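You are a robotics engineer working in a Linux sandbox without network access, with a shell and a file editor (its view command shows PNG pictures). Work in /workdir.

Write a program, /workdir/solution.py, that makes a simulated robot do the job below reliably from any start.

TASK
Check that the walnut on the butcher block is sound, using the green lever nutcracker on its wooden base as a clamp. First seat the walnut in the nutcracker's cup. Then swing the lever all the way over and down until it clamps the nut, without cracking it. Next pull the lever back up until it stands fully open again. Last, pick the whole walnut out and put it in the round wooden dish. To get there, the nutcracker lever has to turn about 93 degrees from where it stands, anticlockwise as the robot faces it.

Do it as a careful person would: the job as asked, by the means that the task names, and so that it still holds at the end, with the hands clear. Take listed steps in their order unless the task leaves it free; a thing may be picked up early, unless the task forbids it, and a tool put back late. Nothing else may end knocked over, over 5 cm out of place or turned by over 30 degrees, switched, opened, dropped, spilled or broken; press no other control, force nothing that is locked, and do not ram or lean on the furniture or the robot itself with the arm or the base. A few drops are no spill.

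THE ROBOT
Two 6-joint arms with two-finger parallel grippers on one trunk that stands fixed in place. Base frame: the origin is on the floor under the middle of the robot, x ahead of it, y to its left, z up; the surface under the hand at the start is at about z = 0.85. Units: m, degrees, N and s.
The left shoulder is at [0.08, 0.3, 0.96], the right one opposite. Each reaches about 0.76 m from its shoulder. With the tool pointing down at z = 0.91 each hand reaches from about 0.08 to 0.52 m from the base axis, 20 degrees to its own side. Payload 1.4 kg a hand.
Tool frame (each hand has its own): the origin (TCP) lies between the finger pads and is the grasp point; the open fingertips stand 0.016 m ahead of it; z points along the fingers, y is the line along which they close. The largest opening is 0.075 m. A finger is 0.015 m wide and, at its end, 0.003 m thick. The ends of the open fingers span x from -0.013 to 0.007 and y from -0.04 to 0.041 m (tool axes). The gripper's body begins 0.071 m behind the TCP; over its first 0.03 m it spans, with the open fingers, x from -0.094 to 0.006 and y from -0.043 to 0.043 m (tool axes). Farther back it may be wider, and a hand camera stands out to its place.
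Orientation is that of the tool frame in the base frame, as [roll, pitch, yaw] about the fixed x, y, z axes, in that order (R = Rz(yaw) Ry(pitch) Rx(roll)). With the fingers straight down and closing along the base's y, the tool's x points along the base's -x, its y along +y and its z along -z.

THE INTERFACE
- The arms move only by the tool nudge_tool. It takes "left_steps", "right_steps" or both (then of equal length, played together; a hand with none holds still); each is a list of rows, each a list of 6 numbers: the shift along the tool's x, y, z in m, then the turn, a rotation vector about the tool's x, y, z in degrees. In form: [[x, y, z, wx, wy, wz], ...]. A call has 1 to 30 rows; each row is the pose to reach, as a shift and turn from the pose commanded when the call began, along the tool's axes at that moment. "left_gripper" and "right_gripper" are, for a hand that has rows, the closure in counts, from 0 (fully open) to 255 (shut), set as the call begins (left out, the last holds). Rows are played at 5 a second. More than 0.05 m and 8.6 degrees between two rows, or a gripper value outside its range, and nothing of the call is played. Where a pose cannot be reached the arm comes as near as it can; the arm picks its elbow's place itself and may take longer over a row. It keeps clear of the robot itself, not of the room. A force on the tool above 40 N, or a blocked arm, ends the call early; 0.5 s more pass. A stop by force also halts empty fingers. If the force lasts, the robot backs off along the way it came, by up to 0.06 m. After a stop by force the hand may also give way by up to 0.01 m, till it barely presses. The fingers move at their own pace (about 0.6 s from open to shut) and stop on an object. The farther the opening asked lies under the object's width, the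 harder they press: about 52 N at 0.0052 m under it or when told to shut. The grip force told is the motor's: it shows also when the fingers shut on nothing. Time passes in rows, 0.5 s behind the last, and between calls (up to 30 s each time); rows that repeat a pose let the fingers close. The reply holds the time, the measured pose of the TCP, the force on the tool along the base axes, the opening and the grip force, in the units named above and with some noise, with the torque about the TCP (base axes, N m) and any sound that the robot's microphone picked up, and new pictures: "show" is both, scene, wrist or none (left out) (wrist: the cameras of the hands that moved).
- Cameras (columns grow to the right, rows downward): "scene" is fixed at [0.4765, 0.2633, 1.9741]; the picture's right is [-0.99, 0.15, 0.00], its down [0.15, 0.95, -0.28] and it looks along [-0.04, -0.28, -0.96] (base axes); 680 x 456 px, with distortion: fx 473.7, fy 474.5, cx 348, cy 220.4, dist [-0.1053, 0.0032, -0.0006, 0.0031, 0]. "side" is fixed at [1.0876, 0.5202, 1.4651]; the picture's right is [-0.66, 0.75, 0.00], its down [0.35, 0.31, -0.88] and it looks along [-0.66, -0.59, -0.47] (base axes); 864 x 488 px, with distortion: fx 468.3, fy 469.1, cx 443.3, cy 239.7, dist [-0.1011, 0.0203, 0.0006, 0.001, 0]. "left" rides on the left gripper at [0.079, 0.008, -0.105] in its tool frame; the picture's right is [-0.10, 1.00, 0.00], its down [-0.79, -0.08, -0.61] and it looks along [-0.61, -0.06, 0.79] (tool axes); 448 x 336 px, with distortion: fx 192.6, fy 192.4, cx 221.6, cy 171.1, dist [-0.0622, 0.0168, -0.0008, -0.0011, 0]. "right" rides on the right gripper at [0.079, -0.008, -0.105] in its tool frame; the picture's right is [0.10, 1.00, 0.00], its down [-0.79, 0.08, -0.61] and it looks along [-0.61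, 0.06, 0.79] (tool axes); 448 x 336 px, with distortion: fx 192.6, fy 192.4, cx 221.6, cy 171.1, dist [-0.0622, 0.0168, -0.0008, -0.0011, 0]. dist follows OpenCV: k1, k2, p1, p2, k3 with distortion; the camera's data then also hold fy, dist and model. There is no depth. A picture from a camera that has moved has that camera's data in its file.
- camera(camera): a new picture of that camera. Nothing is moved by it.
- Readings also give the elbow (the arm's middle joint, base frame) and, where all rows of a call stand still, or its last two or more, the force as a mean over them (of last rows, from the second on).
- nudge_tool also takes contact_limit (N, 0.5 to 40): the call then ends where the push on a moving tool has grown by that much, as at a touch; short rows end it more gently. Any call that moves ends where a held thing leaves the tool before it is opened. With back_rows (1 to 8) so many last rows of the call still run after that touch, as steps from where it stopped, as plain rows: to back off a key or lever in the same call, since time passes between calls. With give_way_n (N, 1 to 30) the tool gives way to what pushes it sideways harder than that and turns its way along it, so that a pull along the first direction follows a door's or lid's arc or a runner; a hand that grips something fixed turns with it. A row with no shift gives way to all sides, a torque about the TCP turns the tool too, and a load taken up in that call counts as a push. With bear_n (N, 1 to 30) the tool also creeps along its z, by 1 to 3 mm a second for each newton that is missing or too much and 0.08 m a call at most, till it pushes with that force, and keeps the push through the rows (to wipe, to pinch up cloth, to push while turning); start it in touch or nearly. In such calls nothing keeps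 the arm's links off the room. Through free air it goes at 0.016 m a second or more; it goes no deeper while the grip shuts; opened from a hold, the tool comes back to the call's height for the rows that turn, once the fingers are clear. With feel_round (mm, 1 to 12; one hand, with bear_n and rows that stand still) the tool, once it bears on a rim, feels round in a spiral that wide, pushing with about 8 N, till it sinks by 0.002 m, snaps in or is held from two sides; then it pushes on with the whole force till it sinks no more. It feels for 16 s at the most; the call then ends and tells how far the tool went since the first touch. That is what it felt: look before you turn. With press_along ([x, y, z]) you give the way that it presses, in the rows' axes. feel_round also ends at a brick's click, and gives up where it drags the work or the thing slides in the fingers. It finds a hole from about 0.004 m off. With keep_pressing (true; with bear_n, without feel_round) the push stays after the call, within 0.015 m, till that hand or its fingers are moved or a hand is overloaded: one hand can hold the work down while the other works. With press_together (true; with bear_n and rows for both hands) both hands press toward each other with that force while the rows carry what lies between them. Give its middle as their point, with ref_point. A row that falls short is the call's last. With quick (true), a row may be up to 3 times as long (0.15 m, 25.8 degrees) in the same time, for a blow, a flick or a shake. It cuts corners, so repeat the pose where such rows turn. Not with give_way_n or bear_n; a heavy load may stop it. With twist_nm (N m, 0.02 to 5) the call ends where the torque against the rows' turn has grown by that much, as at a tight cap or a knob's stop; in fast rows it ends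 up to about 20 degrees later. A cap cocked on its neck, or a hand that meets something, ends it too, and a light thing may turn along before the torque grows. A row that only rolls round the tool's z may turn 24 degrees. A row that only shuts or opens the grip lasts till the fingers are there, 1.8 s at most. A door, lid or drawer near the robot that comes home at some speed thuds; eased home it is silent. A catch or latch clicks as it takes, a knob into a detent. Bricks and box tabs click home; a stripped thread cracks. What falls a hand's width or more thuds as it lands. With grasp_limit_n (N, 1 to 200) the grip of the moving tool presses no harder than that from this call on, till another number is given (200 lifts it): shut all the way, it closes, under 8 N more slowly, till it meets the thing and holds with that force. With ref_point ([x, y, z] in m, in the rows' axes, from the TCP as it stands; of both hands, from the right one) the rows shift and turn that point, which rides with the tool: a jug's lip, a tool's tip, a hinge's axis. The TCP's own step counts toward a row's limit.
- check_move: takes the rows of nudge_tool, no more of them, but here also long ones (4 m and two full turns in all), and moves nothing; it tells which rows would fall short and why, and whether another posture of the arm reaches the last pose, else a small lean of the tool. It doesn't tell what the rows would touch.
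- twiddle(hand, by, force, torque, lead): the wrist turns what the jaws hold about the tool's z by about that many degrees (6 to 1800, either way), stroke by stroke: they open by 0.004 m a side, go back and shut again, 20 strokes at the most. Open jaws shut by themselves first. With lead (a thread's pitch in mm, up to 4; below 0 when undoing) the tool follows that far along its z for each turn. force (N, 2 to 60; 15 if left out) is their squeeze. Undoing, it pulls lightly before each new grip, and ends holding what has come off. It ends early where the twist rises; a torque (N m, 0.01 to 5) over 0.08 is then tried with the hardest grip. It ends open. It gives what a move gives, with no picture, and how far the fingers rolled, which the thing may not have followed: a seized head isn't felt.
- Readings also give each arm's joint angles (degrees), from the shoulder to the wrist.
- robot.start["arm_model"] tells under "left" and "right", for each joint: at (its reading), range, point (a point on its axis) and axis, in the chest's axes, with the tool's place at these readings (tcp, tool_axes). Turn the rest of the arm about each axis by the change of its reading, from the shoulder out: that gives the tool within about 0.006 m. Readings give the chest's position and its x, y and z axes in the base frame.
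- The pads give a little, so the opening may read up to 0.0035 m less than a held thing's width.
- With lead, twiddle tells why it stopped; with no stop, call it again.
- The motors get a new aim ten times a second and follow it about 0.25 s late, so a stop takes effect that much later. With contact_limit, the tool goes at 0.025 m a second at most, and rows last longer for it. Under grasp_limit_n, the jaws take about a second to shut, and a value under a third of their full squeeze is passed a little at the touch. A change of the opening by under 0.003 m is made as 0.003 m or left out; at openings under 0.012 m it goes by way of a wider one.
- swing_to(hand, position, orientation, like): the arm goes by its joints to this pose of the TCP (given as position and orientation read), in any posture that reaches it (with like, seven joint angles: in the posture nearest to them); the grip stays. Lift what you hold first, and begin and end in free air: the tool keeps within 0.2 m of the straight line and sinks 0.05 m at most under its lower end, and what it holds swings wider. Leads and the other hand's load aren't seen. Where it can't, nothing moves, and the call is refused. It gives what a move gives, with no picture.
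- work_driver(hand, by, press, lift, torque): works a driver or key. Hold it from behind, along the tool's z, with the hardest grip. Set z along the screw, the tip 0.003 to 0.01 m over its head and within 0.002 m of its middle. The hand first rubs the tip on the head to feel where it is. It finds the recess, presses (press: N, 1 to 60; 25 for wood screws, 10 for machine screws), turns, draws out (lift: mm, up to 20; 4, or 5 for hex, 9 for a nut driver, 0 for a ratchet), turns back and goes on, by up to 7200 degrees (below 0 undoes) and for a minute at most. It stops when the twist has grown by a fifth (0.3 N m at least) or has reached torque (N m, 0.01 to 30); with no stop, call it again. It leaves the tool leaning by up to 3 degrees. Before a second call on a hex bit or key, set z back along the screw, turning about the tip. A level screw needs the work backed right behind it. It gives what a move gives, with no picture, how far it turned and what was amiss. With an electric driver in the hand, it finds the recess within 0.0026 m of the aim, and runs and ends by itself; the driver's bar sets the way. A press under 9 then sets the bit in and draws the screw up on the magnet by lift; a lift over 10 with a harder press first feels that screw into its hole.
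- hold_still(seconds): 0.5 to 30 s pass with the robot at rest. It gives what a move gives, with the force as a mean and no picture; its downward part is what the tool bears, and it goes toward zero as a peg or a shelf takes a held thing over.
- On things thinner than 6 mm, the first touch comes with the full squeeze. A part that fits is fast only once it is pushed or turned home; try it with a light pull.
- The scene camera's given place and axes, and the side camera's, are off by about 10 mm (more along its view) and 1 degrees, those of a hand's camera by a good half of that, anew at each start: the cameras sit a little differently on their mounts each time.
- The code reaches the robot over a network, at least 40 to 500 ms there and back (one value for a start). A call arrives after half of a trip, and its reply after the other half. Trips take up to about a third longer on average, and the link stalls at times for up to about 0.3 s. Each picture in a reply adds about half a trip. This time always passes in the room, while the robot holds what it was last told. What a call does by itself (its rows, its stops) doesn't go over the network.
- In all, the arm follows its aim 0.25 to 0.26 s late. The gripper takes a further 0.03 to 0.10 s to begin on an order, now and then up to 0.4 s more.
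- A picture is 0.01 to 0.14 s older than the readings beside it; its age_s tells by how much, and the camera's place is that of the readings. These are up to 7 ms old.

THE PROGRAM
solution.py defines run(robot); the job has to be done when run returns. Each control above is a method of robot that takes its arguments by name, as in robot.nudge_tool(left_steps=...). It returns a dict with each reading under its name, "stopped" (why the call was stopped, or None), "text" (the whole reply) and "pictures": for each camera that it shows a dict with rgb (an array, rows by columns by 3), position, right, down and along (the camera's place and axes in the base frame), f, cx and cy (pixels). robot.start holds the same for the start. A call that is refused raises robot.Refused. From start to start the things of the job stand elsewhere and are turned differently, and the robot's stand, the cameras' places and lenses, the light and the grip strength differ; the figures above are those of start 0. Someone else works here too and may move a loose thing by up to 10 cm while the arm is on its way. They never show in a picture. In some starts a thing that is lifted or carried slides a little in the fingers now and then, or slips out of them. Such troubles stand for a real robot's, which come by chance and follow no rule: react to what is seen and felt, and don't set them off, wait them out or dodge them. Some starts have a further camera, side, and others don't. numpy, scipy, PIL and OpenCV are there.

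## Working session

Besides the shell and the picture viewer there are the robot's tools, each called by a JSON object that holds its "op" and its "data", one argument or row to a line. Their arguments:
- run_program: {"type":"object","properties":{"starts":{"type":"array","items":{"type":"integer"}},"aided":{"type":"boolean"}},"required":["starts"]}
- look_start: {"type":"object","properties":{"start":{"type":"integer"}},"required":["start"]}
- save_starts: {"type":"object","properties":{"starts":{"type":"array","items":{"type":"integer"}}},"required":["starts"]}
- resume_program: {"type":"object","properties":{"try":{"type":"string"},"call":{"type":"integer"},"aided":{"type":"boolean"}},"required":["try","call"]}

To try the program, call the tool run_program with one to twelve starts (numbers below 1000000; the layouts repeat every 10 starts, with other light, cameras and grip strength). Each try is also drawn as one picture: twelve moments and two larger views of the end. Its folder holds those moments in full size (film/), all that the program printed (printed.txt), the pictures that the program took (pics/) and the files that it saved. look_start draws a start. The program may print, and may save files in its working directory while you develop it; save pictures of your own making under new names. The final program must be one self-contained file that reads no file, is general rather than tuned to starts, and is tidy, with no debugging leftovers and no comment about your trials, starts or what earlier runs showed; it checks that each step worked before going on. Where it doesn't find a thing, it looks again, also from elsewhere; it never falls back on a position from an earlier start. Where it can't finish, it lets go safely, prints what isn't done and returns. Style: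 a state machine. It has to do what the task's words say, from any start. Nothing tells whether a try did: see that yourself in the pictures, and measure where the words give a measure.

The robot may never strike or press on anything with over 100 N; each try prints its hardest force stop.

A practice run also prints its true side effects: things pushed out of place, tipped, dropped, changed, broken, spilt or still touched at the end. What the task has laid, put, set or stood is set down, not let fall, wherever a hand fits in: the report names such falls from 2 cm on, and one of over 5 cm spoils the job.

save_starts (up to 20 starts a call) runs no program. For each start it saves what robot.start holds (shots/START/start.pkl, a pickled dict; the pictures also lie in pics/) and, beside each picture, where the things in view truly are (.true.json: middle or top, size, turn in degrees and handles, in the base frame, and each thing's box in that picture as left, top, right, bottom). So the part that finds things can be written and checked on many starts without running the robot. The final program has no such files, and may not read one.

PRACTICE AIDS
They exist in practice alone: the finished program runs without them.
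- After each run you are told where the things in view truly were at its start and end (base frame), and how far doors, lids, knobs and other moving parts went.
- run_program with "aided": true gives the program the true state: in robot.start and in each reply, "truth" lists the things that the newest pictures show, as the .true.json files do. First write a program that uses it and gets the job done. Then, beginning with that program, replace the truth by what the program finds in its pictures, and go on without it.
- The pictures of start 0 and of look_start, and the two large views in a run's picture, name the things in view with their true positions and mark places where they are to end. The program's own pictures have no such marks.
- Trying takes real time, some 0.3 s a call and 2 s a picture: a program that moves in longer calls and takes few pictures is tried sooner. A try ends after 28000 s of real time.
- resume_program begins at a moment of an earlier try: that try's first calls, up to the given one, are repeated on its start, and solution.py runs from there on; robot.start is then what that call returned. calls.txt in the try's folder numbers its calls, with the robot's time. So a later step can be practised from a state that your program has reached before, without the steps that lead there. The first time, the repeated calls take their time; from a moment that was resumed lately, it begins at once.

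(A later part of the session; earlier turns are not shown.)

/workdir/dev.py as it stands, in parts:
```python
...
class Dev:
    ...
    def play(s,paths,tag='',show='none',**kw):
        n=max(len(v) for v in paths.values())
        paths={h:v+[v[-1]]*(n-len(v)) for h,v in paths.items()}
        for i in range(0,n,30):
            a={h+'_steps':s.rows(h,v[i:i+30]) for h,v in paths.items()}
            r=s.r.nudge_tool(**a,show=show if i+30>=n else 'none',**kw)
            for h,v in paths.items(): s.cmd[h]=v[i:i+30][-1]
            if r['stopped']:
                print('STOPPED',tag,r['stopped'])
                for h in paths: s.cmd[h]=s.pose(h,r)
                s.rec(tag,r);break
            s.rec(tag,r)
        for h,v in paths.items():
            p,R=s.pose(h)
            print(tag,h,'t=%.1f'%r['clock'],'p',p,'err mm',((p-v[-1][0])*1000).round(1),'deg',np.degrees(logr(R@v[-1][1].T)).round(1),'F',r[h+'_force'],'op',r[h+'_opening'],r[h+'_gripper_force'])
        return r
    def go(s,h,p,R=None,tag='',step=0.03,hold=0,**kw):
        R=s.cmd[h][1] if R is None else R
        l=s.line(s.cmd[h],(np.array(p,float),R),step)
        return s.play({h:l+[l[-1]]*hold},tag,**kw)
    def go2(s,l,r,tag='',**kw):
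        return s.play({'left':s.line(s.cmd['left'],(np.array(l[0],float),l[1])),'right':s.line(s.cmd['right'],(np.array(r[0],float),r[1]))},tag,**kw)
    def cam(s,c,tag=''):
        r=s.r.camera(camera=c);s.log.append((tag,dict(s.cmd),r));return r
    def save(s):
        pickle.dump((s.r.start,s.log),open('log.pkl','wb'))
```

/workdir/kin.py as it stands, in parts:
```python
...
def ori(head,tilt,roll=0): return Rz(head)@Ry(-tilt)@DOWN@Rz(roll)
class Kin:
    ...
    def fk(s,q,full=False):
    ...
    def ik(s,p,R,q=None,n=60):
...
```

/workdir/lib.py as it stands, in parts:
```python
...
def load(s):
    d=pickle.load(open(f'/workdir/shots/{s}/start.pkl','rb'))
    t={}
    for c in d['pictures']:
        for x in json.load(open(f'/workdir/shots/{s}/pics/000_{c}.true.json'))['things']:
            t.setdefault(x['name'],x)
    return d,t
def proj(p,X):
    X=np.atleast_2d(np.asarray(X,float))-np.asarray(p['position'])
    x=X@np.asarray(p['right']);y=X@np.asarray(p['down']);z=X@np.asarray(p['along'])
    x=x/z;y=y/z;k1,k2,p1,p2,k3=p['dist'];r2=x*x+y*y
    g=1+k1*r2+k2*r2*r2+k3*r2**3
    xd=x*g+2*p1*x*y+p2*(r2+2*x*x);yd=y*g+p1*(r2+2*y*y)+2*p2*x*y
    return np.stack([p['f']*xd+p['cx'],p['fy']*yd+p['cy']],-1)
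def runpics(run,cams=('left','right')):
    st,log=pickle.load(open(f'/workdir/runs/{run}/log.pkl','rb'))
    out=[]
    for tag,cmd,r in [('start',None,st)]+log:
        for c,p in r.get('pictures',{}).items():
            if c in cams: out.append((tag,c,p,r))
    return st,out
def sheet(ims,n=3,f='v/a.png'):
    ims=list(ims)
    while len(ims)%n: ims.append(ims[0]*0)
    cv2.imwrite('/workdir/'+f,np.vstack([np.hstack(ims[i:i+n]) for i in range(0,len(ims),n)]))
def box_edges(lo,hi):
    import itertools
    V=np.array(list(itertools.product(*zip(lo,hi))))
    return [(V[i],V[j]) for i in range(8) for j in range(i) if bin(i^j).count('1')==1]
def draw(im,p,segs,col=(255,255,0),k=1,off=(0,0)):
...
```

View /workdir/v/a.png

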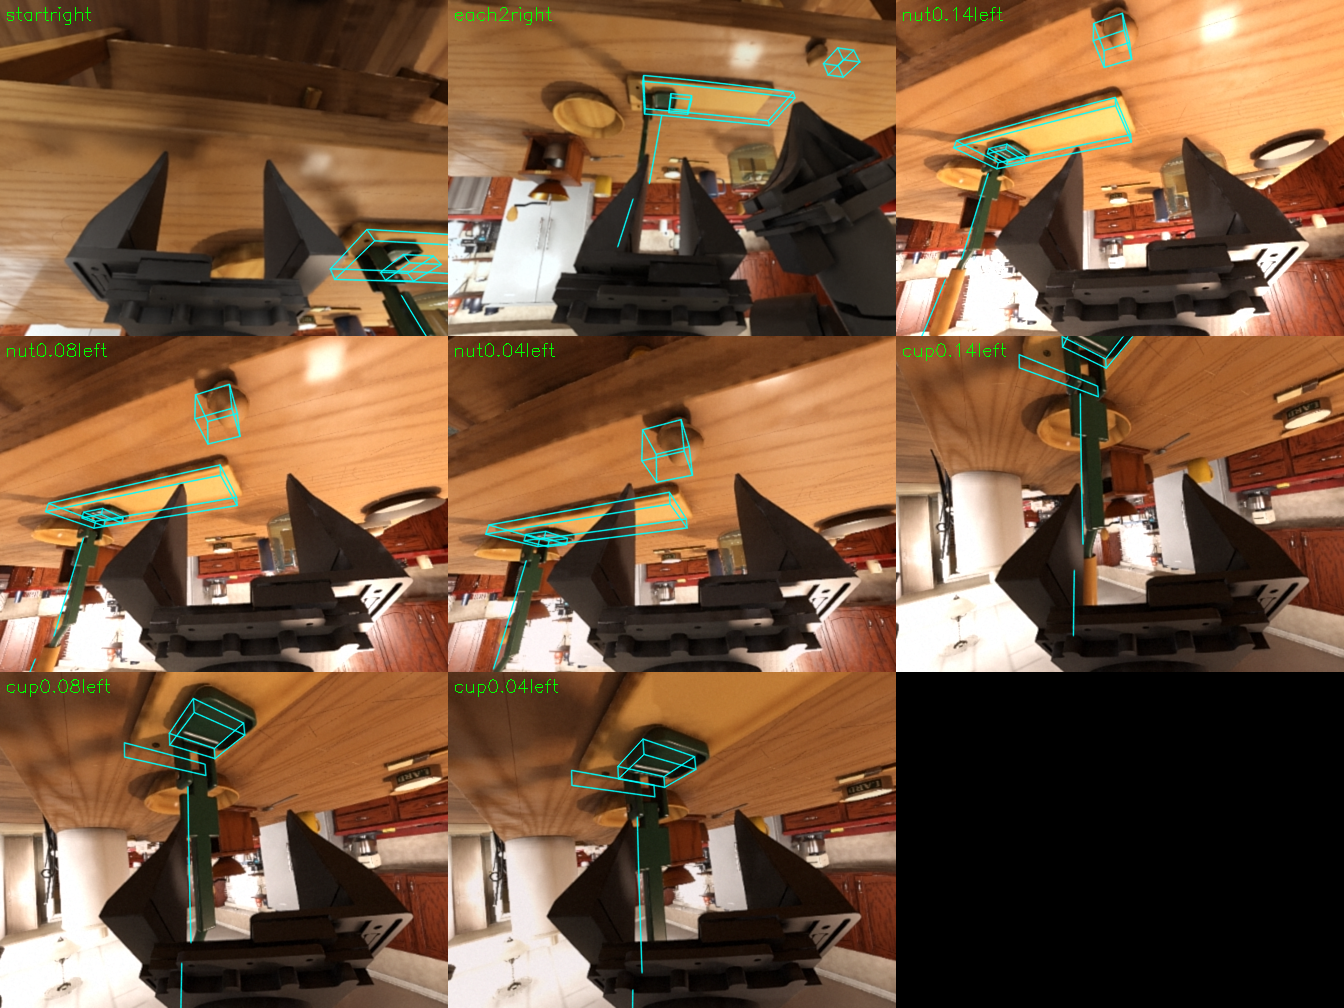

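```bash
cd /workdir; cat >> lib.py <<'EOF'
def rays(p,uv):
    uv=np.asarray(uv,float).reshape(-1,1,2)
    K=np.array([[p['f'],0,p['cx']],[0,p['fy'],p['cy']],[0,0,1]])
    xy=cv2.undistortPointsIter(uv,K,np.asarray(p['dist'],float),None,None,(3,30,1e-9)).reshape(-1,2)
    return xy[:,:1]*p['right']+xy[:,1:]*p['down']+p['along']
def toolcam(p,r,h):
    from scipy.spatial.transform import Rotation as Rot
    R=Rot.from_euler('xyz',r[h+'_orientation'],degrees=True).as_matrix();t=np.array(r[h+'_position'])
    q=dict(p);q['position']=R.T@(p['position']-t)
    for k in('right','down','along'):q[k]=R.T@p[k]
    return q
EOF
python3 -c "
from lib import *
np.set_printoptions(precision=4,suppress=True)
ims=[]
for s in range(20):
  d,t=load(s)
  for h in ['left','right']:
    p=toolcam(d['pictures'][h],d,h)
    print(s,h,p['position'],p['along'],p['right'],p['f'],p['cx'],p['cy'],p['rgb'].shape) if s<8 else 0
    if s<6:
      im=(255*(p['rgb'][:,:,::-1]/255.)**.6).astype(np.uint8)
      segs=[]
      for sg in(-1,1):
        g=sg*.0375
        segs+=[((.006,g,.016),(.006,g,-.058)),((.006,g,.016),(.006,g+sg*.04,-.058)),((.006,g,-.058),(.006,g+sg*.04,-.058)),((.006,g,.016),(-.013,g,.016))]
      segs+=box_edges((-.094,-.043,-.101),(.006,.043,-.071))
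      draw(im,p,segs);ims.append(im[100:])
sheet(ims)
"
```

```text
0 left [ 0.0794  0.0075 -0.1049] [-0.6082 -0.0598  0.7915] [-0.0989  0.9951 -0.0007] 192.6 221.6 171.1 (336, 448, 3)
0 right [ 0.0792 -0.008  -0.1049] [-0.6082  0.059   0.7916] [0.0967 0.9953 0.0001] 192.6 221.6 171.1 (336, 448, 3)
1 left [ 0.0791  0.0081 -0.105 ] [-0.6117 -0.059   0.789 ] [-0.0977  0.9952 -0.0014] 192.6 221.6 171.1 (336, 448, 3)
1 right [ 0.0797 -0.0072 -0.1051] [-0.611   0.061   0.7892] [ 0.0978  0.9952 -0.0013] 192.6 221.6 171.1 (336, 448, 3)
2 left [ 0.0797  0.008  -0.1048] [-0.6092 -0.0606  0.7908] [-0.0979  0.9952  0.0007] 192.6 221.6 171.1 (336, 448, 3)
2 right [ 0.0796 -0.0079 -0.1051] [-0.6084  0.0595  0.7915] [0.0981 0.9952 0.0006] 192.6 221.6 171.1 (336, 448, 3)
3 left [ 0.0793  0.0081 -0.1048] [-0.6086 -0.0602  0.7913] [-0.0974  0.9953  0.0008] 192.6 221.6 171.1 (336, 448, 3)
3 right [ 0.0794 -0.0081 -0.105 ] [-0.6081  0.0593  0.7916] [0.0972 0.9952 0.0001] 192.6 221.6 171.1 (336, 448, 3)
4 left [ 0.0794  0.0077 -0.1049] [-0.6081 -0.0605  0.7915] [-0.0979  0.9952  0.001 ] 192.6 221.6 171.1 (336, 448, 3)
4 right [ 0.079  -0.0074 -0.1049] [-0.6082  0.0597  0.7915] [ 0.0977  0.9952 -0.0002] 192.6 221.6 171.1 (336, 448, 3)
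5 left [ 0.0771  0.0072 -0.1018] [-0.6072 -0.0595  0.7924] [-0.0977  0.9952  0.    ] 192.6 221.6 171.1 (336, 448, 3)
5 right [ 0.079  -0.0081 -0.1048] [-0.6088  0.0584  0.7911] [0.0963 0.9954 0.0007] 192.6 221.6 171.1 (336, 448, 3)
6 left [ 0.0794  0.0079 -0.1051] [-0.6084 -0.0603  0.7913] [-0.0975  0.9953  0.0009] 192.6 221.6 171.1 (336, 448, 3)
6 right [ 0.0797 -0.0077 -0.1049] [-0.6088  0.0591  0.7912] [0.0967 0.9953 0.0002] 192.6 221.6 171.1 (336, 448, 3)
7 left [ 0.0791  0.0074 -0.1052] [-0.6081 -0.0604  0.7915] [-0.0984  0.9951  0.0003] 192.6 221.6 171.1 (336, 448, 3)
7 right [ 0.0788 -0.0084 -0.1048] [-0.6094  0.0585  0.7907] [0.0968 0.9953 0.0009] 192.6 221.6 171.1 (336, 448, 3)
```

View /workdir/v/a.png

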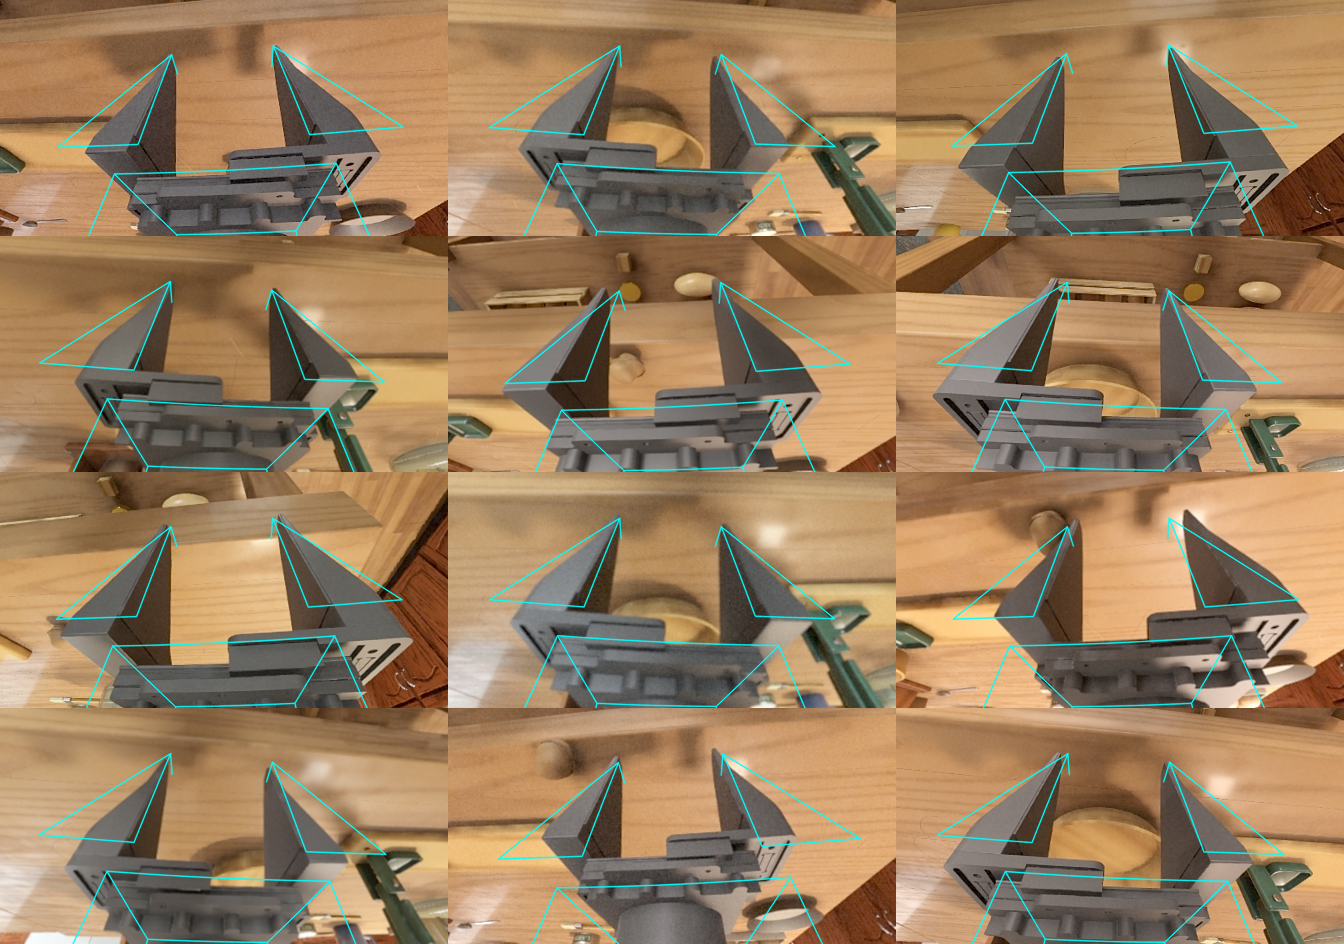

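```bash
cd /workdir; cat > clear.py <<'EOF'
from kin import *
def hand_balls(g):
    B=[]
    for s in(-1,1):
        for f in np.linspace(0,1,6):
            z=.014-.072*f;th=.002+.013*f
            for x in np.linspace(.006-th,-.011-.032*f+th,2+int(2*f)): B.append((x,s*(g+th),z,th))
        for x in np.linspace(-.002,-.086,5): B.append((x,s*(g+.022),-.064,.010))
    for x in np.linspace(-.008,-.08,4):
        for y in(-.03,0,.03): B.append((x,y,-.083,.017))
    for z in(-.11,-.14,-.17): B.append((-.044,0,z,.031))
    B+=[(.082,0,-.11,.018),(.05,0,-.115,.008),(.02,0,-.12,.008)]
    return np.array(B)
def balls(k,q,g):
    p,R,P,A,F=k.fk(q,True);B=hand_balls(g)
    out=[np.c_[B[:,:3]@R.T+p,B[:,3]]]
    a=A[4]*np.sign(k.ax[4][0])
    out.append([np.r_[P[4]+a*t,.032] for t in(0,.035)])
    out.append([np.r_[P[3]+(P[2]-P[3])*t,.045] for t in np.linspace(0,1,6)])
    return np.vstack(out)
def seg(X,a,b):
    a=np.array(a);b=np.array(b);t=np.clip((X-a)@(b-a)/((b-a)@(b-a)),0,1)
    return np.linalg.norm(X-a-t[:,None]*(b-a),axis=1)
def boxd(X,lo,hi):
    d=np.maximum(np.array(lo)-X,X-np.array(hi));return np.linalg.norm(np.maximum(d,0),axis=1)+np.minimum(d.max(1),0)
def lever_gap(B,cup):
    X=B[:,:3]-[cup[0],cup[1],0]
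    d=np.minimum.reduce([seg(X,(0,-.038,.905),(0,-.052,1.065))-.009,seg(X,(0,-.052,1.065),(0,-.077,1.09))-.007,seg(X,(0,-.077,1.09),(0,-.095,1.17))-.012,
      boxd(X,(-.018,-.05,.866),(.018,-.026,.917)),boxd(X,(-.014,-.046,.92),(.014,-.03,.965))])
    return (d-B[:,3]).min()
EOF
python3 -c "
from lib import *
from clear import *
d,t=load(0)
for h in ['left','right']:
  k=Kin(d,h)
  for cy in [-0.03,-0.13]:
    p=np.array([0.54,cy,0.89])
    print(h,cy,'(gap mm at opening .05 / elbow angle)')
    for head in ([-90,-80,-70,-60,-50,-40,-30] if h=='left' else [-50,-40,-30,-20,-10,0,15]):
      s=''
      for tilt in [30,35,40,45,50,55]:
        q,e=k.ik(p,ori(head,tilt))
        B=balls(k,q,.025)
        s+=(' %d:%4.0f/%3d'%(tilt,1000*lever_gap(B,p),np.degrees(q[2])) if e<1e-3 else ' %d:   ---  '%(tilt))
      print('  head',head,s)
st,P=runpics('002_start4',('side','scene'))
st,log=pickle.load(open('runs/002_start4/log.pkl','rb'))
r=[x[2] for x in log if x[0]=='cup0.04'][0]
k=Kin(st,'left');B=balls(k,np.radians(np.array(r['left_joint angles'])[k.J]),.0375)
ims=[]
for p in(P[-1][2],P[-2][2]):
    u,v=proj(p,[.49,.04,1.0])[0];K=3;off=np.array([u-110,v-100])
    im=cv2.warpAffine((255*(p['rgb'][:,:,::-1]/255.)**.6).astype(np.uint8),np.array([[K,0,-K*off[0]],[0,K,-K*off[1]]],float),(660,600),flags=cv2.INTER_CUBIC)
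    for b in B:
        c=(proj(p,b[:3])[0]-off)*K;cv2.circle(im,tuple(c.astype(int)),int(K*b[3]*p['f']/((b[:3]-p['position'])@p['along'])),(255,255,0))
    draw(im,p,[((.54,-.068,.905),(.54,-.082,1.065)),((.54,-.107,1.09),(.54,-.125,1.17))],k=K,off=off)
    ims.append(im)
sheet(ims,2)
"
```

```text
left -0.03 (gap mm at opening .05 / elbow angle)
  head -90  30:   ---   35:   ---   40:   ---   45:  11/ 33 50:  11/ 44 55:  11/ 53
  head -80  30:   ---   35:   3/ 13 40:   6/ 40 45:   6/ 51 50:   6/ 60 55:   6/ 68
  head -70  30:   ---   35:   1/ 37 40:   1/ 52 45:   0/ 62 50:   0/ 70 55:   0/ 77
  head -60  30: -12/ 23 35:  -3/ 46 40:  -3/ 59 45:  -4/ 69 50:  -4/ 77 55:  -4/ 84
  head -50  30: -18/ 32 35:  -8/ 51 40:  -6/ 63 45:  -6/ 73 50:  -6/ 81 55:  -6/ 88
  head -40  30: -20/ 35 35: -13/ 53 40:  -7/ 65 45:  -7/ 75 50:  -7/ 83 55:  -7/ 90
  head -30  30: -15/ 36 35: -14/ 53 40: -11/ 65 45: -10/ 75 50:  -8/ 83 55:  -8/ 90
left -0.13 (gap mm at opening .05 / elbow angle)
  head -90  30:   ---   35:   ---   40:   ---   45:   ---   50:   ---   55:   ---  
  head -80  30:   ---   35:   ---   40:   ---   45:   ---   50:   6/ 13 55:   6/ 41
  head -70  30:   ---   35:   ---   40:   ---   45:   ---   50:   0/ 40 55:   0/ 54
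  head -60  30:   ---   35:   ---   40:   ---   45:  -4/ 32 50:  -4/ 49 55:  -4/ 61
  head -50  30:   ---   35:   ---   40:   ---   45:  -6/ 38 50:  -6/ 54 55:  -6/ 64
  head -40  30:   ---   35:   ---   40:   ---   45:  -7/ 39 50:  -7/ 54 55:  -7/ 65
  head -30  30:   ---   35:   ---   40:   ---   45: -10/ 36 50:  -8/ 52 55:  -8/ 63
right -0.03 (gap mm at opening .05 / elbow angle)
  head -50  30:   ---   35:   ---   40:   ---   45:   ---   50:   ---   55:   ---  
  head -40  30:   ---   35:   ---   40:   ---   45:  -7/ 23 50:  -7/ 32 55:  -7/ 39
  head -30  30:   ---   35: -14/ 33 40: -11/ 43 45: -10/ 51 50:  -9/ 57 55:  -8/ 63
  head -20  30: -14/ 36 35: -14/ 48 40: -12/ 57 45: -15/ 64 50: -11/ 71 55: -11/ 77
  head -10  30: -19/ 46 35: -15/ 57 40: -16/ 66 45: -12/ 73 50: -17/ 80 55: -12/ 86
  head 0  30: -21/ 52 35: -20/ 63 40: -17/ 72 45: -17/ 80 50: -14/ 87 55: -16/ 93
  head 15  30: -23/ 57 35: -23/ 68 40: -20/ 77 45: -19/ 85 50: -18/ 92 55: -16/ 99
right -0.13 (gap mm at opening .05 / elbow angle)
  head -50  30: -18/ 47 35:  -8/ 51 40:  -6/ 55 45:  -6/ 58 50:  -6/ 61 55:  -6/ 64
  head -40  30: -20/ 56 35: -13/ 62 40:  -7/ 67 45:  -7/ 71 50:  -7/ 76 55:  -7/ 80
  head -30  30: -15/ 63 35: -14/ 70 40: -11/ 76 45: -10/ 81 50:  -9/ 86 55:  -8/ 91
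  head -20  30: -14/ 69 35: -14/ 76 40: -12/ 83 45: -15/ 89 50: -11/ 94 55: -11/ 99
  head -10  30: -19/ 73 35: -15/ 80 40: -16/ 87 45: -12/ 94 50: -17/100 55: -12/105
  head 0  30: -21/ 75 35: -20/ 83 40: -17/ 91 45: -17/ 98 50: -14/104 55: -16/110
  head 15  30: -23/ 77 35: -23/ 86 40: -20/ 93 45: -19/100 50: -18/107 55: -16/112
```

View /workdir/v/a.png

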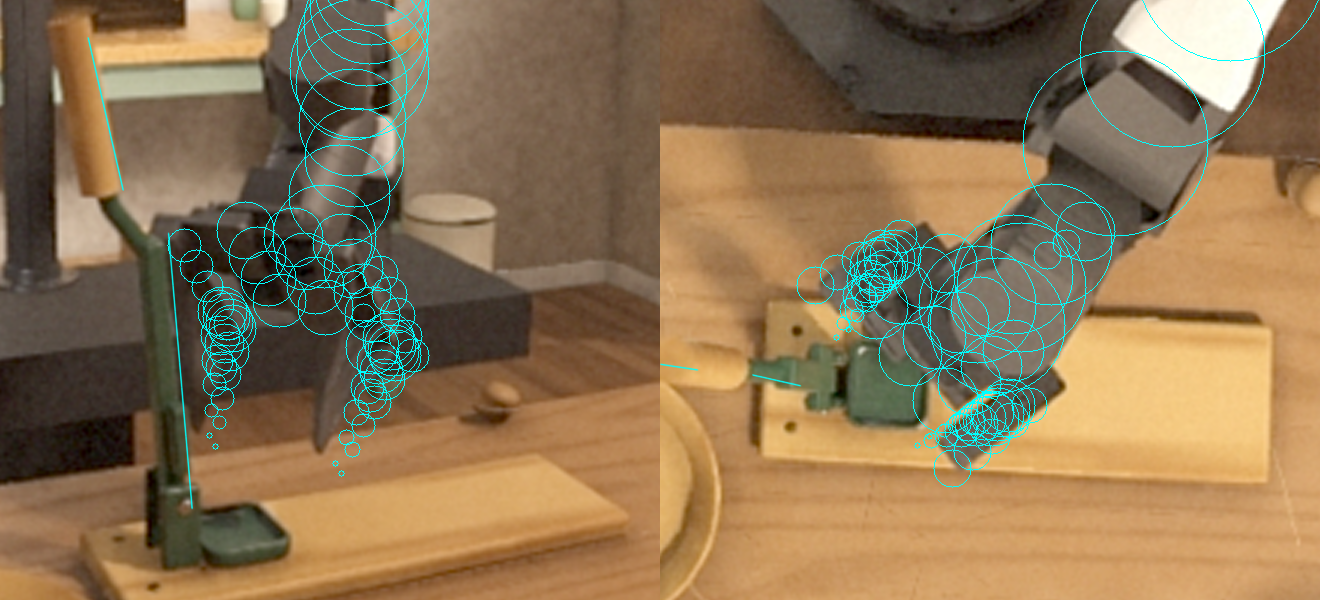

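```bash
cd /workdir; cat > solution.py <<'EOF'
import sys; sys.path.insert(0,'/workdir')
from dev import *
def run(robot):
    d=Dev(robot)
    T={x['name']:x for x in robot.start['truth']}
    cup=np.array(T['nutcracker cup']['top']); nut=np.array(T['walnut']['centre']); dish=np.array(T['nut dish']['centre'])
    L,R=d.cmd['left'],d.cmd['right']
    r=d.go2((L[0]+[0,0,.1],L[1]),(R[0]+[0,0,.1],R[1]),'up')
    PL=([.26,.40,1.0],ori(20,20));PR=([.26,-.40,1.0],ori(-20,20))
    d.go2(PL,PR,'park')
    d.cam('scene','park')
    if abs(nut[0]-.403)<.002 and abs(nut[1]-.234)<.002:
        d.go('left',[.45,.2,1.15],ori(-25,70),'pre')
        for roll in (0,90,-90):
            d.go('left',[.56,.06,1.27],ori(-25,90,roll),'prof%d'%roll,show='scene',left_gripper=85)
        d.go('left',[.45,.2,1.15],ori(-25,70),'pre',left_gripper=0)
    hd=np.degrees(np.arctan2(nut[1]-.3,nut[0]-.06))
    for dz in (.11,.07,.04):
        d.go('left',nut+[0,0,dz],ori(hd,28),'nut%g'%dz,show='wrist',hold=2)
    d.go('left',nut+[0,0,.12],ori(hd,28),'nutup')
    d.go('left',[.42,.14,1.0],ori(-40,20),'A',show='wrist',hold=2)
    d.go('left',cup+[-.03,.12,.10],ori(-70,45),'E',show='wrist',hold=2)
    d.go('left',cup+[-.02,.05,.085],ori(-60,50),'B',show='wrist',hold=2,left_gripper=150)
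    d.go('left',cup+[-.015,.035,.055],ori(-60,50),'C',show='wrist',hold=2)
    d.go('left',cup+[-.10,.12,.12],ori(-40,40),'out',left_gripper=0)
    d.go('left',*PL,'park')
    d.go('right',[.38,-.25,1.02],ori(10,15),'K',show='wrist',hold=2)
    d.go('right',cup+[-.13,0,.11],ori(15,15),'F',show='wrist',hold=2)
    d.go('right',cup+[-.10,.05,.10],ori(-15,45),'F2',show='wrist',hold=2,right_gripper=100)
    d.go('right',cup+[-.035,.04,.075],ori(-20,45),'G',show='wrist',hold=2)
    d.go('right',cup+[-.03,.035,.05],ori(-20,45),'H',show='wrist',hold=2)
    d.go('right',cup+[-.11,.035,.10],ori(-10,45),'out',right_gripper=0)
    d.go('right',cup+[-.10,-.06,.16],ori(0,55),'I',show='wrist',hold=2)
    d.go('right',cup+[-.07,-.086,.259],ori(0,90),'J',show='wrist',hold=2)
    d.go('right',[.38,-.25,1.02],ori(10,15),'out')
    d.go('right',*PR,'park')
    d.save()
EOF
```

```text
(no output)
```

{"op": "run_program", "data": {
  "starts": [4,11,5],
  "aided": true
}}

```text
start 4: the program ran to its end; ended at 59 s after 28 calls; force stops 0; side effects: none; picture: runs/003_start4/film.png
truly, at the start (base frame, m): walnut middle [0.403, 0.234, 0.865], turned 33.0 degrees; nutcracker cup top [0.54, -0.03, 0.871], turned 90.0 degrees; nutcracker lever middle [0.54, -0.093, 1.043], turned to 95.0 degrees (shut -9.0, open 95.0); nut dish middle [0.619, -0.215, 0.866], turned 176.0 degrees; lever nutcracker middle [0.54, 0.05, 0.883], turned 90.0 degrees; flour crock middle [0.49, -0.697, 0.995], turned 180.0 degrees; butter churn middle [0.82, 0.32, 0.938], turned -90.0 degrees; churn crank middle [0.82, 0.297, 0.971], turned to -0.0 degrees (shut 0.0, open 360.0)
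truly, at the end (base frame, m): walnut middle [0.403, 0.234, 0.865], turned 33.0 degrees; nutcracker cup top [0.54, -0.03, 0.871], turned 90.0 degrees; nutcracker lever middle [0.54, -0.093, 1.043], turned to 95.0 degrees (shut -9.0, open 95.0); nut dish middle [0.619, -0.215, 0.866], turned 176.0 degrees; flour crock middle [0.49, -0.697, 0.995], turned 180.0 degrees; crock lid middle [0.49, -0.697, 1.174], turned 180.0 degrees
truly, parts that move: nutcracker lever turns from -9 (shut) to 95 (open) degrees: 95 at the start, 95 to 95 on the way, 95 at the end; churn crank turns from 0 (shut) to 360 (open) degrees: -0 at the start, -0 to -0 on the way, -0 at the end; coffee mill crank turns from 0 (shut) to 360 (open) degrees: 0 at the start, 0 to 0 on the way, 0 at the end
20.7 p [0.452  0.1961 1.1529] err mm [ 2.  -3.9  2.9] deg [-0.6 -0.2 -0.5] F [3.0, -0.5, 3.3] op 0.0749 0.1
nut0.11 left t=23.1 p [0.4034 0.2341 0.9791] err mm [0.4 0.1 4.1] deg [-0.3 -0.8 -0.4] F [-1.5, 0.9, 0.3] op 0.0749 0.0
nut0.07 left t=24.5 p [0.4015 0.2343 0.9397] err mm [-1.5  0.3  4.7] deg [-0.2 -0.4 -0.4] F [0.9, 1.0, 0.9] op 0.0749 0.0
nut0.04 left t=25.9 p [0.4038 0.2338 0.9099] err mm [ 0.8 -0.2  4.9] deg [-0.2 -0.4 -0.4] F [0.3, 0.7, 2.1] op 0.0749 0.1
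nutup left t=27.1 p [0.4015 0.2343 0.9797] err mm [-1.5  0.3 -5.3] deg [-0.   0.7 -0.3] F [0.7, 0.0, -3.3] op 0.0749 0.1
A left t=29.0 p [0.4198 0.1422 1.0019] err mm [-0.2  2.2  1.9] deg [-0.2 -0.4  0.6] F [-1.5, 1.2, -1.6] op 0.0749 0.0
E left t=31.2 p [0.5061 0.0909 0.9715] err mm [-3.9  0.9  0.5] deg [0.4 0.4 0.5] F [-5.2, 1.0, -0.8] op 0.0749 0.0
B left t=32.8 p [0.519  0.0211 0.9625] err mm [-1.   1.1  6.5] deg [-0.3 -0.3 -0.7] F [-1.2, 1.1, 0.2] op 0.031 0.0
C left t=34.2 p [0.5251 0.0059 0.9335] err mm [0.1 0.9 7.5] deg [-0.2 -0.5 -0.3] F [-0.2, 1.1, 2.1] op 0.031 0.2
out left t=35.8 p [0.4425 0.0891 0.9907] err mm [ 2.5 -0.9 -0.3] deg [-0.1 -0.3 -0.4] F [6.7, -2.4, 2.3] op 0.0749 0.1
park left t=38.8 p [0.258  0.401  0.9999] err mm [-2.   1.  -0.1] deg [ 0.1 -0.1 -0.1] F [-3.3, 0.3, -2.7] op 0.0749 0.0
K right t=41.2 p [ 0.3787 -0.2508  1.0179] err mm [-1.3 -0.8 -2.1] deg [ 0.2 -0.2 -0. ] F [-3.1, -1.5, -1.7] op 0.0749 0.1
F right t=43.8 p [ 0.4077 -0.0297  0.9833] err mm [-2.3  0.3  2.3] deg [ 0.5 -0.2  0.1] F [-6.2, -6.0, -3.8] op 0.0749 0.0
F2 right t=46.2 p [0.4403 0.0186 0.9736] err mm [ 0.3 -1.4  2.6] deg [0.4 0.3 0.2] F [-2.8, -5.1, -2.7] op 0.0461 0.1
G right t=47.8 p [0.5032 0.0089 0.9521] err mm [-1.8 -1.1  6.1] deg [ 0.3 -0.4 -0.1] F [-4.1, -4.9, -2.6] op 0.0461 0.1
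H right t=48.9 p [0.5096 0.0057 0.9306] err mm [-0.4  0.7  9.6] deg [ 0.5 -0.7 -0.1] F [-0.3, 1.2, 1.6] op 0.0461 0.0
out right t=50.3 p [0.4336 0.0064 0.9687] err mm [ 3.6  1.4 -2.3] deg [-0.  -0.2 -0.5] F [7.1, 7.0, 1.3] op 0.0749 0.0
I right t=52.1 p [ 0.4423 -0.0888  1.0303] err mm [ 2.3  1.2 -0.7] deg [-0.1  0.2 -0.6] F [4.0, 2.9, 0.8] op 0.0749 0.1
J right t=54.1 p [ 0.4718 -0.1141  1.1271] err mm [ 1.8  1.9 -2.9] deg [0.2 0.5 0.2] F [0.7, 1.0, 0.6] op 0.0749 0.2
out right t=56.9 p [ 0.3787 -0.2496  1.0197] err mm [-1.3  0.4 -0.3] deg [ 0.  -0.2 -0.3] F [-5.2, 0.5, -3.8] op 0.0749 0.0
park right t=58.8 p [ 0.2608 -0.4021  1.0018] err mm [ 0.8 -2.1  1.8] deg [-0.3  0.5 -0.7] F [3.7, 0.0, 2.2] op 0.0749 0.0

start 11: the program ran to its end; ended at 43 s after 23 calls; force stops 0; side effects: none; picture: runs/003_start11/film.png
truly, at the start (base frame, m): walnut middle [0.526, 0.168, 0.865], turned -16.0 degrees; nutcracker cup top [0.54, -0.13, 0.871], turned 90.0 degrees; nutcracker lever middle [0.54, -0.193, 1.043], turned to 95.0 degrees (shut -9.0, open 95.0); nut dish middle [0.622, -0.347, 0.866], turned 114.0 degrees; lever nutcracker middle [0.54, -0.05, 0.883], turned 90.0 degrees; tin cup middle [0.797, -0.47, 0.892], turned -180.0 degrees; butter churn middle [0.82, 0.22, 0.938], turned -90.0 degrees; churn crank middle [0.82, 0.197, 0.971], turned to -0.0 degrees (shut 0.0, open 360.0)
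truly, at the end (base frame, m): walnut middle [0.526, 0.168, 0.865], turned -16.0 degrees; nutcracker cup top [0.54, -0.13, 0.871], turned 90.0 degrees; nutcracker lever middle [0.54, -0.193, 1.043], turned to 95.0 degrees (shut -9.0, open 95.0); nut dish middle [0.622, -0.347, 0.866], turned 114.0 degrees
truly, parts that move: nutcracker lever turns from -9 (shut) to 95 (open) degrees: 95 at the start, 95 to 95 on the way, 95 at the end; churn crank turns from 0 (shut) to 360 (open) degrees: -0 at the start, -0 to -0 on the way, -0 at the end
ht t=3.2 p [ 0.259  -0.3999  1.0016] err mm [-1.   0.1  1.6] deg [ 0.   0.3 -0.1] F [3.1, -1.8, 1.9] op 0.075 0.0
nut0.11 left t=6.7 p [0.5262 0.171  0.9771] err mm [0.2 3.  2.1] deg [ 0.1 -0.3  0.5] F [-5.0, 1.7, -1.7] op 0.075 0.1
nut0.07 left t=8.1 p [0.5278 0.1701 0.9416] err mm [1.8 2.1 6.6] deg [ 0.1 -0.6  0.5] F [1.8, -0.2, 2.2] op 0.075 0.1
nut0.04 left t=9.5 p [0.5278 0.1698 0.9125] err mm [1.8 1.8 7.5] deg [ 0.1 -0.6  0.5] F [0.4, 0.3, 1.5] op 0.075 0.0
nutup left t=10.7 p [0.526  0.1708 0.9807] err mm [ 0.   2.8 -4.3] deg [0.4 0.5 0.5] F [-1.5, 0.2, -2.1] op 0.075 0.2
A left t=12.5 p [0.4241 0.1408 0.9983] err mm [ 4.1  0.8 -1.7] deg [ 0.1 -0.3  0.6] F [4.0, -0.1, 2.0] op 0.075 0.1
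E left t=14.8 p [ 0.5074 -0.0051  0.9718] err mm [-2.6  4.9  0.8] deg [0.6 0.7 0.9] F [-4.5, 2.2, -1.0] op 0.075 0.0
B left t=16.4 p [ 0.5183 -0.0782  0.9592] err mm [-1.7  1.8  3.2] deg [-0.3  0.3 -0.3] F [-3.0, 2.4, -0.4] op 0.0311 0.1
C left t=17.8 p [ 0.5241 -0.092   0.9298] err mm [-0.9  3.   3.8] deg [-0.2  0.2 -0.3] F [-9.7, 6.5, -1.2] op 0.0311 0.0
out left t=19.4 p [ 0.4437 -0.0103  0.9888] err mm [ 3.7 -0.3 -2.2] deg [ 0.  -0.3 -0.3] F [5.1, -1.7, 1.5] op 0.075 0.0
park left t=23.0 p [0.2589 0.4001 0.9976] err mm [-1.1  0.1 -2.4] deg [0.3 0.  0.4] F [0.6, -2.3, 0.1] op 0.075 0.0
K right t=25.4 p [ 0.3791 -0.2516  1.0199] err mm [-0.9 -1.6 -0.1] deg [ 0.3 -0.4 -0.5] F [-3.7, -1.8, -2.7] op 0.075 0.3
F right t=27.4 p [ 0.4078 -0.1307  0.9824] err mm [-2.2 -0.7  1.4] deg [ 0.3  0.3 -0.1] F [-3.6, -2.0, -2.0] op 0.075 0.1
F2 right t=29.8 p [ 0.44   -0.0803  0.9713] err mm [-0.  -0.3  0.3] deg [0.2 0.4 0.1] F [1.5, -0.4, -0.4] op 0.0459 0.0
G right t=31.4 p [ 0.5008 -0.0899  0.9475] err mm [-4.2  0.1  1.5] deg [ 0.2 -0.2  0.3] F [-5.4, -3.8, -1.1] op 0.0459 0.1
H right t=32.8 p [ 0.5103 -0.0933  0.9287] err mm [0.3 1.7 7.7] deg [ 0.4 -1.  -0. ] F [-0.1, 0.2, 2.6] op 0.0459 0.0
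out right t=34.2 p [ 0.4329 -0.0954  0.9702] err mm [ 2.9 -0.4 -0.8] deg [-0.1 -0.2 -0.7] F [4.0, 3.9, 1.0] op 0.075 0.0
I right t=36.0 p [ 0.4405 -0.1882  1.03  ] err mm [ 0.5  1.8 -1. ] deg [-0.3  0.3 -0.2] F [1.8, 1.4, 0.5] op 0.075 0.1
J right t=38.0 p [ 0.4723 -0.2141  1.1285] err mm [ 2.3  1.9 -1.5] deg [0.  0.6 0.2] F [2.0, 3.0, 1.2] op 0.075 0.0
out right t=40.9 p [ 0.3792 -0.2493  1.0209] err mm [-0.8  0.7  0.9] deg [ 0.  -0.2 -0. ] F [0.5, 1.5, 0.6] op 0.075 0.0
park right t=42.9 p [ 0.2606 -0.3993  1.0014] err mm [0.6 0.7 1.4] deg [-0.   0.2  0.1] F [4.1, -0.9, 2.9] op 0.075 0.0

start 5: the program ran to its end; ended at 43 s after 23 calls; force stops 0; side effects: none; picture: runs/003_start5/film.png
truly, at the start (base frame, m): walnut middle [0.394, 0.204, 0.865], turned -13.0 degrees; nutcracker cup top [0.54, -0.08, 0.871], turned 90.0 degrees; nutcracker lever middle [0.54, -0.143, 1.043], turned to 95.0 degrees (shut -9.0, open 95.0); nut dish middle [0.533, -0.305, 0.866], turned 48.0 degrees; lever nutcracker middle [0.54, 0.0, 0.883], turned 90.0 degrees; tin cup middle [0.797, -0.42, 0.892], turned -180.0 degrees; butter churn middle [0.82, 0.27, 0.938], turned -90.0 degrees; churn crank middle [0.82, 0.247, 0.971], turned to -0.0 degrees (shut 0.0, open 360.0)
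truly, at the end (base frame, m): walnut middle [0.394, 0.204, 0.865], turned -13.0 degrees; nutcracker cup top [0.54, -0.08, 0.871], turned 90.0 degrees; nutcracker lever middle [0.54, -0.143, 1.043], turned to 95.0 degrees (shut -9.0, open 95.0); nut dish middle [0.533, -0.305, 0.866], turned 48.0 degrees; flour crock middle [0.49, -0.747, 0.995], turned 180.0 degrees; crock lid middle [0.49, -0.747, 1.174], turned 180.0 degrees
truly, parts that move: nutcracker lever turns from -9 (shut) to 95 (open) degrees: 95 at the start, 95 to 95 on the way, 95 at the end; churn crank turns from 0 (shut) to 360 (open) degrees: -0 at the start, -0 to -0 on the way, -0 at the end
=3.2 p [ 0.2608 -0.4002  0.9999] err mm [ 0.8 -0.2 -0.1] deg [-0.1  0.3 -0.3] F [2.5, -1.6, 3.0] op 0.075 0.0
nut0.11 left t=6.0 p [0.3908 0.2058 0.9745] err mm [-3.2  1.8 -0.5] deg [0.1 0.6 0.3] F [-2.8, 1.3, -1.1] op 0.075 0.0
nut0.07 left t=7.5 p [0.3947 0.2049 0.9394] err mm [0.7 0.9 4.4] deg [-0.1 -0.2  0.3] F [1.6, 0.7, 2.0] op 0.075 0.1
nut0.04 left t=9.0 p [0.3949 0.2044 0.9091] err mm [0.9 0.4 4.1] deg [-0.1 -0.2  0.3] F [0.4, 0.7, 1.4] op 0.075 0.1
nutup left t=10.2 p [0.3932 0.2052 0.9792] err mm [-0.8  1.2 -5.8] deg [0.3 1.  0.2] F [-2.0, 1.1, -3.3] op 0.075 0.1
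A left t=12.1 p [0.4191 0.1434 1.0009] err mm [-0.9  3.4  0.9] deg [ 0.1 -0.2  0.6] F [-4.5, 2.1, -2.8] op 0.075 0.0
E left t=14.4 p [0.5079 0.0407 0.9725] err mm [-2.1  0.7  1.5] deg [0.2 0.1 0.4] F [-1.4, 1.6, -0.2] op 0.075 0.1
B left t=16.0 p [ 0.5191 -0.0293  0.9608] err mm [-0.9  0.7  4.8] deg [-0.2 -0.2 -0.3] F [-1.4, 1.0, 0.5] op 0.0312 0.0
C left t=17.5 p [ 0.5257 -0.0439  0.9342] err mm [0.7 1.1 8.2] deg [-0.4 -0.5 -0.3] F [-0.7, 1.2, 2.1] op 0.0312 0.0
out left t=19.2 p [0.4426 0.0391 0.9889] err mm [ 2.6 -0.9 -2.1] deg [ 0.1 -0.  -0.1] F [6.6, -3.5, 1.1] op 0.0744 0.2
park left t=22.6 p [0.2585 0.3991 0.9996] err mm [-1.5 -0.9 -0.4] deg [ 0.3  0.3 -0.1] F [0.0, -3.0, -2.7] op 0.0744 0.0
K right t=25.1 p [ 0.3786 -0.2516  1.0202] err mm [-1.4 -1.6  0.2] deg [ 0.2 -0.5 -0.8] F [-3.6, -0.4, -1.9] op 0.075 0.1
F right t=27.4 p [ 0.4098 -0.08    0.9841] err mm [-0.2 -0.   3.1] deg [ 0.2 -0.5  0.1] F [-4.1, -3.3, -1.5] op 0.075 0.0
F2 right t=29.9 p [ 0.4401 -0.0308  0.9766] err mm [ 0.1 -0.8  5.6] deg [ 0.4 -0.   0.3] F [-0.7, -1.8, 0.7] op 0.0459 0.0
G right t=31.6 p [ 0.5038 -0.0399  0.9499] err mm [-1.2  0.1  3.9] deg [ 0.3 -0.5 -0.2] F [-5.4, -4.3, -0.6] op 0.0459 0.1
H right t=32.8 p [ 0.5108 -0.0437  0.9291] err mm [0.8 1.3 8.1] deg [ 0.4 -0.8 -0.2] F [-1.0, 0.3, 1.6] op 0.0459 0.0
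out right t=34.3 p [ 0.4335 -0.0448  0.9682] err mm [ 3.5  0.2 -2.8] deg [-0.3 -0.3 -0.6] F [3.2, 4.3, 2.2] op 0.075 0.1
I right t=36.1 p [ 0.4402 -0.1386  1.0294] err mm [ 0.2  1.4 -1.6] deg [-0.2  0.3 -0.1] F [2.8, 1.8, 1.9] op 0.075 0.0
J right t=38.2 p [ 0.4712 -0.1632  1.1271] err mm [ 1.2  2.8 -2.9] deg [-0.2  0.4  0.2] F [2.4, 1.9, 1.3] op 0.075 0.0
out right t=41.1 p [ 0.3787 -0.2496  1.0208] err mm [-1.3  0.4  0.8] deg [ 0.2 -0.4 -0.2] F [-5.5, -0.2, -3.5] op 0.075 0.1
park right t=43.1 p [ 0.2603 -0.3998  1.0008] err mm [0.3 0.2 0.8] deg [-0.1  0.3 -0.3] F [2.8, -0.1, 2.6] op 0.075 0.1
```

```bash
cd /workdir; sed -i "s/            print(tag,h,'t=/            s.say(tag,h,'t=/" dev.py; cat >> dev.py <<'EOF'
    def say(s,*a):
        with open('trace.txt','a') as f: print(*a,file=f)
EOF
python3 -c "
from lib import *
st,P=runpics('003_start4',('scene',))
ims=[]
for tag,c,p,r in P:
    if not tag.startswith('prof'): continue
    q=toolcam(p,r,'left');print(tag,q['position'])
    # rectify onto the tool's plane
    a=np.arange(-260,200)*0.0005;b=np.arange(-440,100)*0.0005
    A,Bz=np.meshgrid(a,b)
    X=np.stack([A*0-.01,A+.015,Bz],-1) if tag=='prof0' else np.stack([A-.02,A*0+np.sign(q['position'][1])*.025,Bz],-1)
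    uv=proj(q,X.reshape(-1,3)).reshape(*A.shape,2).astype(np.float32)
    im=cv2.remap((255*(p['rgb'][:,:,::-1]/255.)**.55).astype(np.uint8),uv[...,0],uv[...,1],cv2.INTER_CUBIC)
    for y in range(0,540,20):
        for x in range(0,460,20): cv2.circle(im,(x,y),1,(255,255,0),-1)
    ims.append(im)
sheet(ims,3)
"
```

```text
prof0 [-0.67922697 -0.04891296  0.02438955]
prof90 [-0.05410534  0.6821873   0.01721616]
prof-90 [ 0.04511715 -0.68322059  0.01833591]
```

View /workdir/v/a.png

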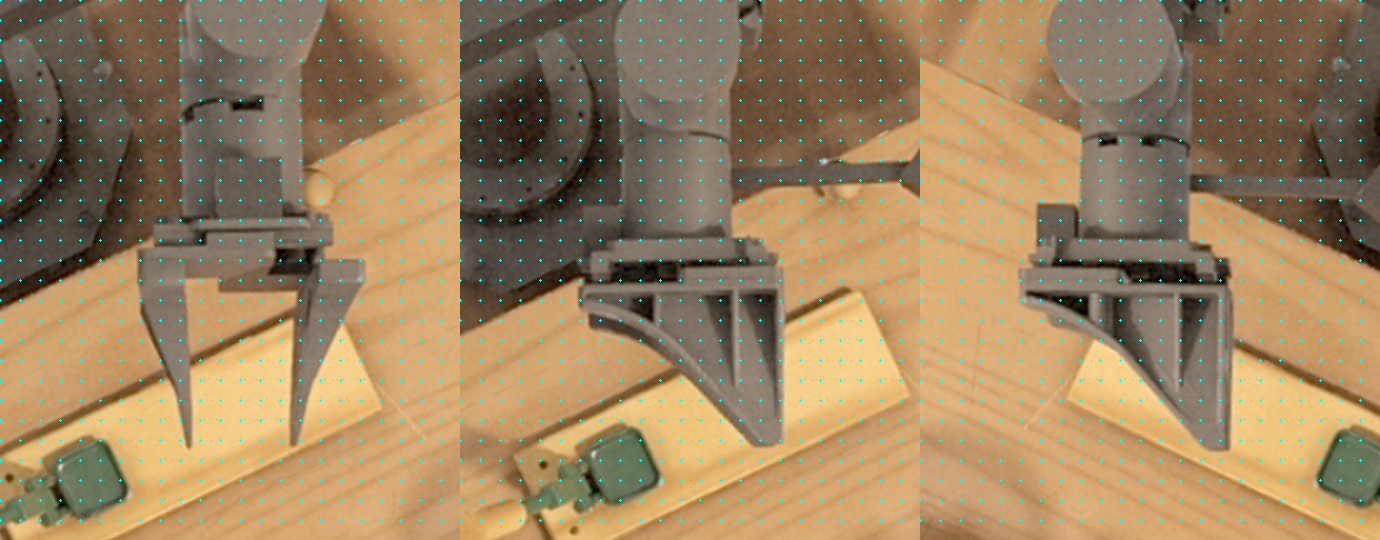

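```bash
cd /workdir; python3 -c "
from lib import *
st,P=runpics('003_start11')
ims=[]
for tag,c,p,r in P:
    if tag in('start','nut0.11','K'): continue
    im=p['rgb'][::-1,::-1,::-1].copy();cv2.putText(im,tag+c,(5,20),0,.6,(0,255,0));ims.append(im)
sheet(ims)
"
```

```text
(no output)
```

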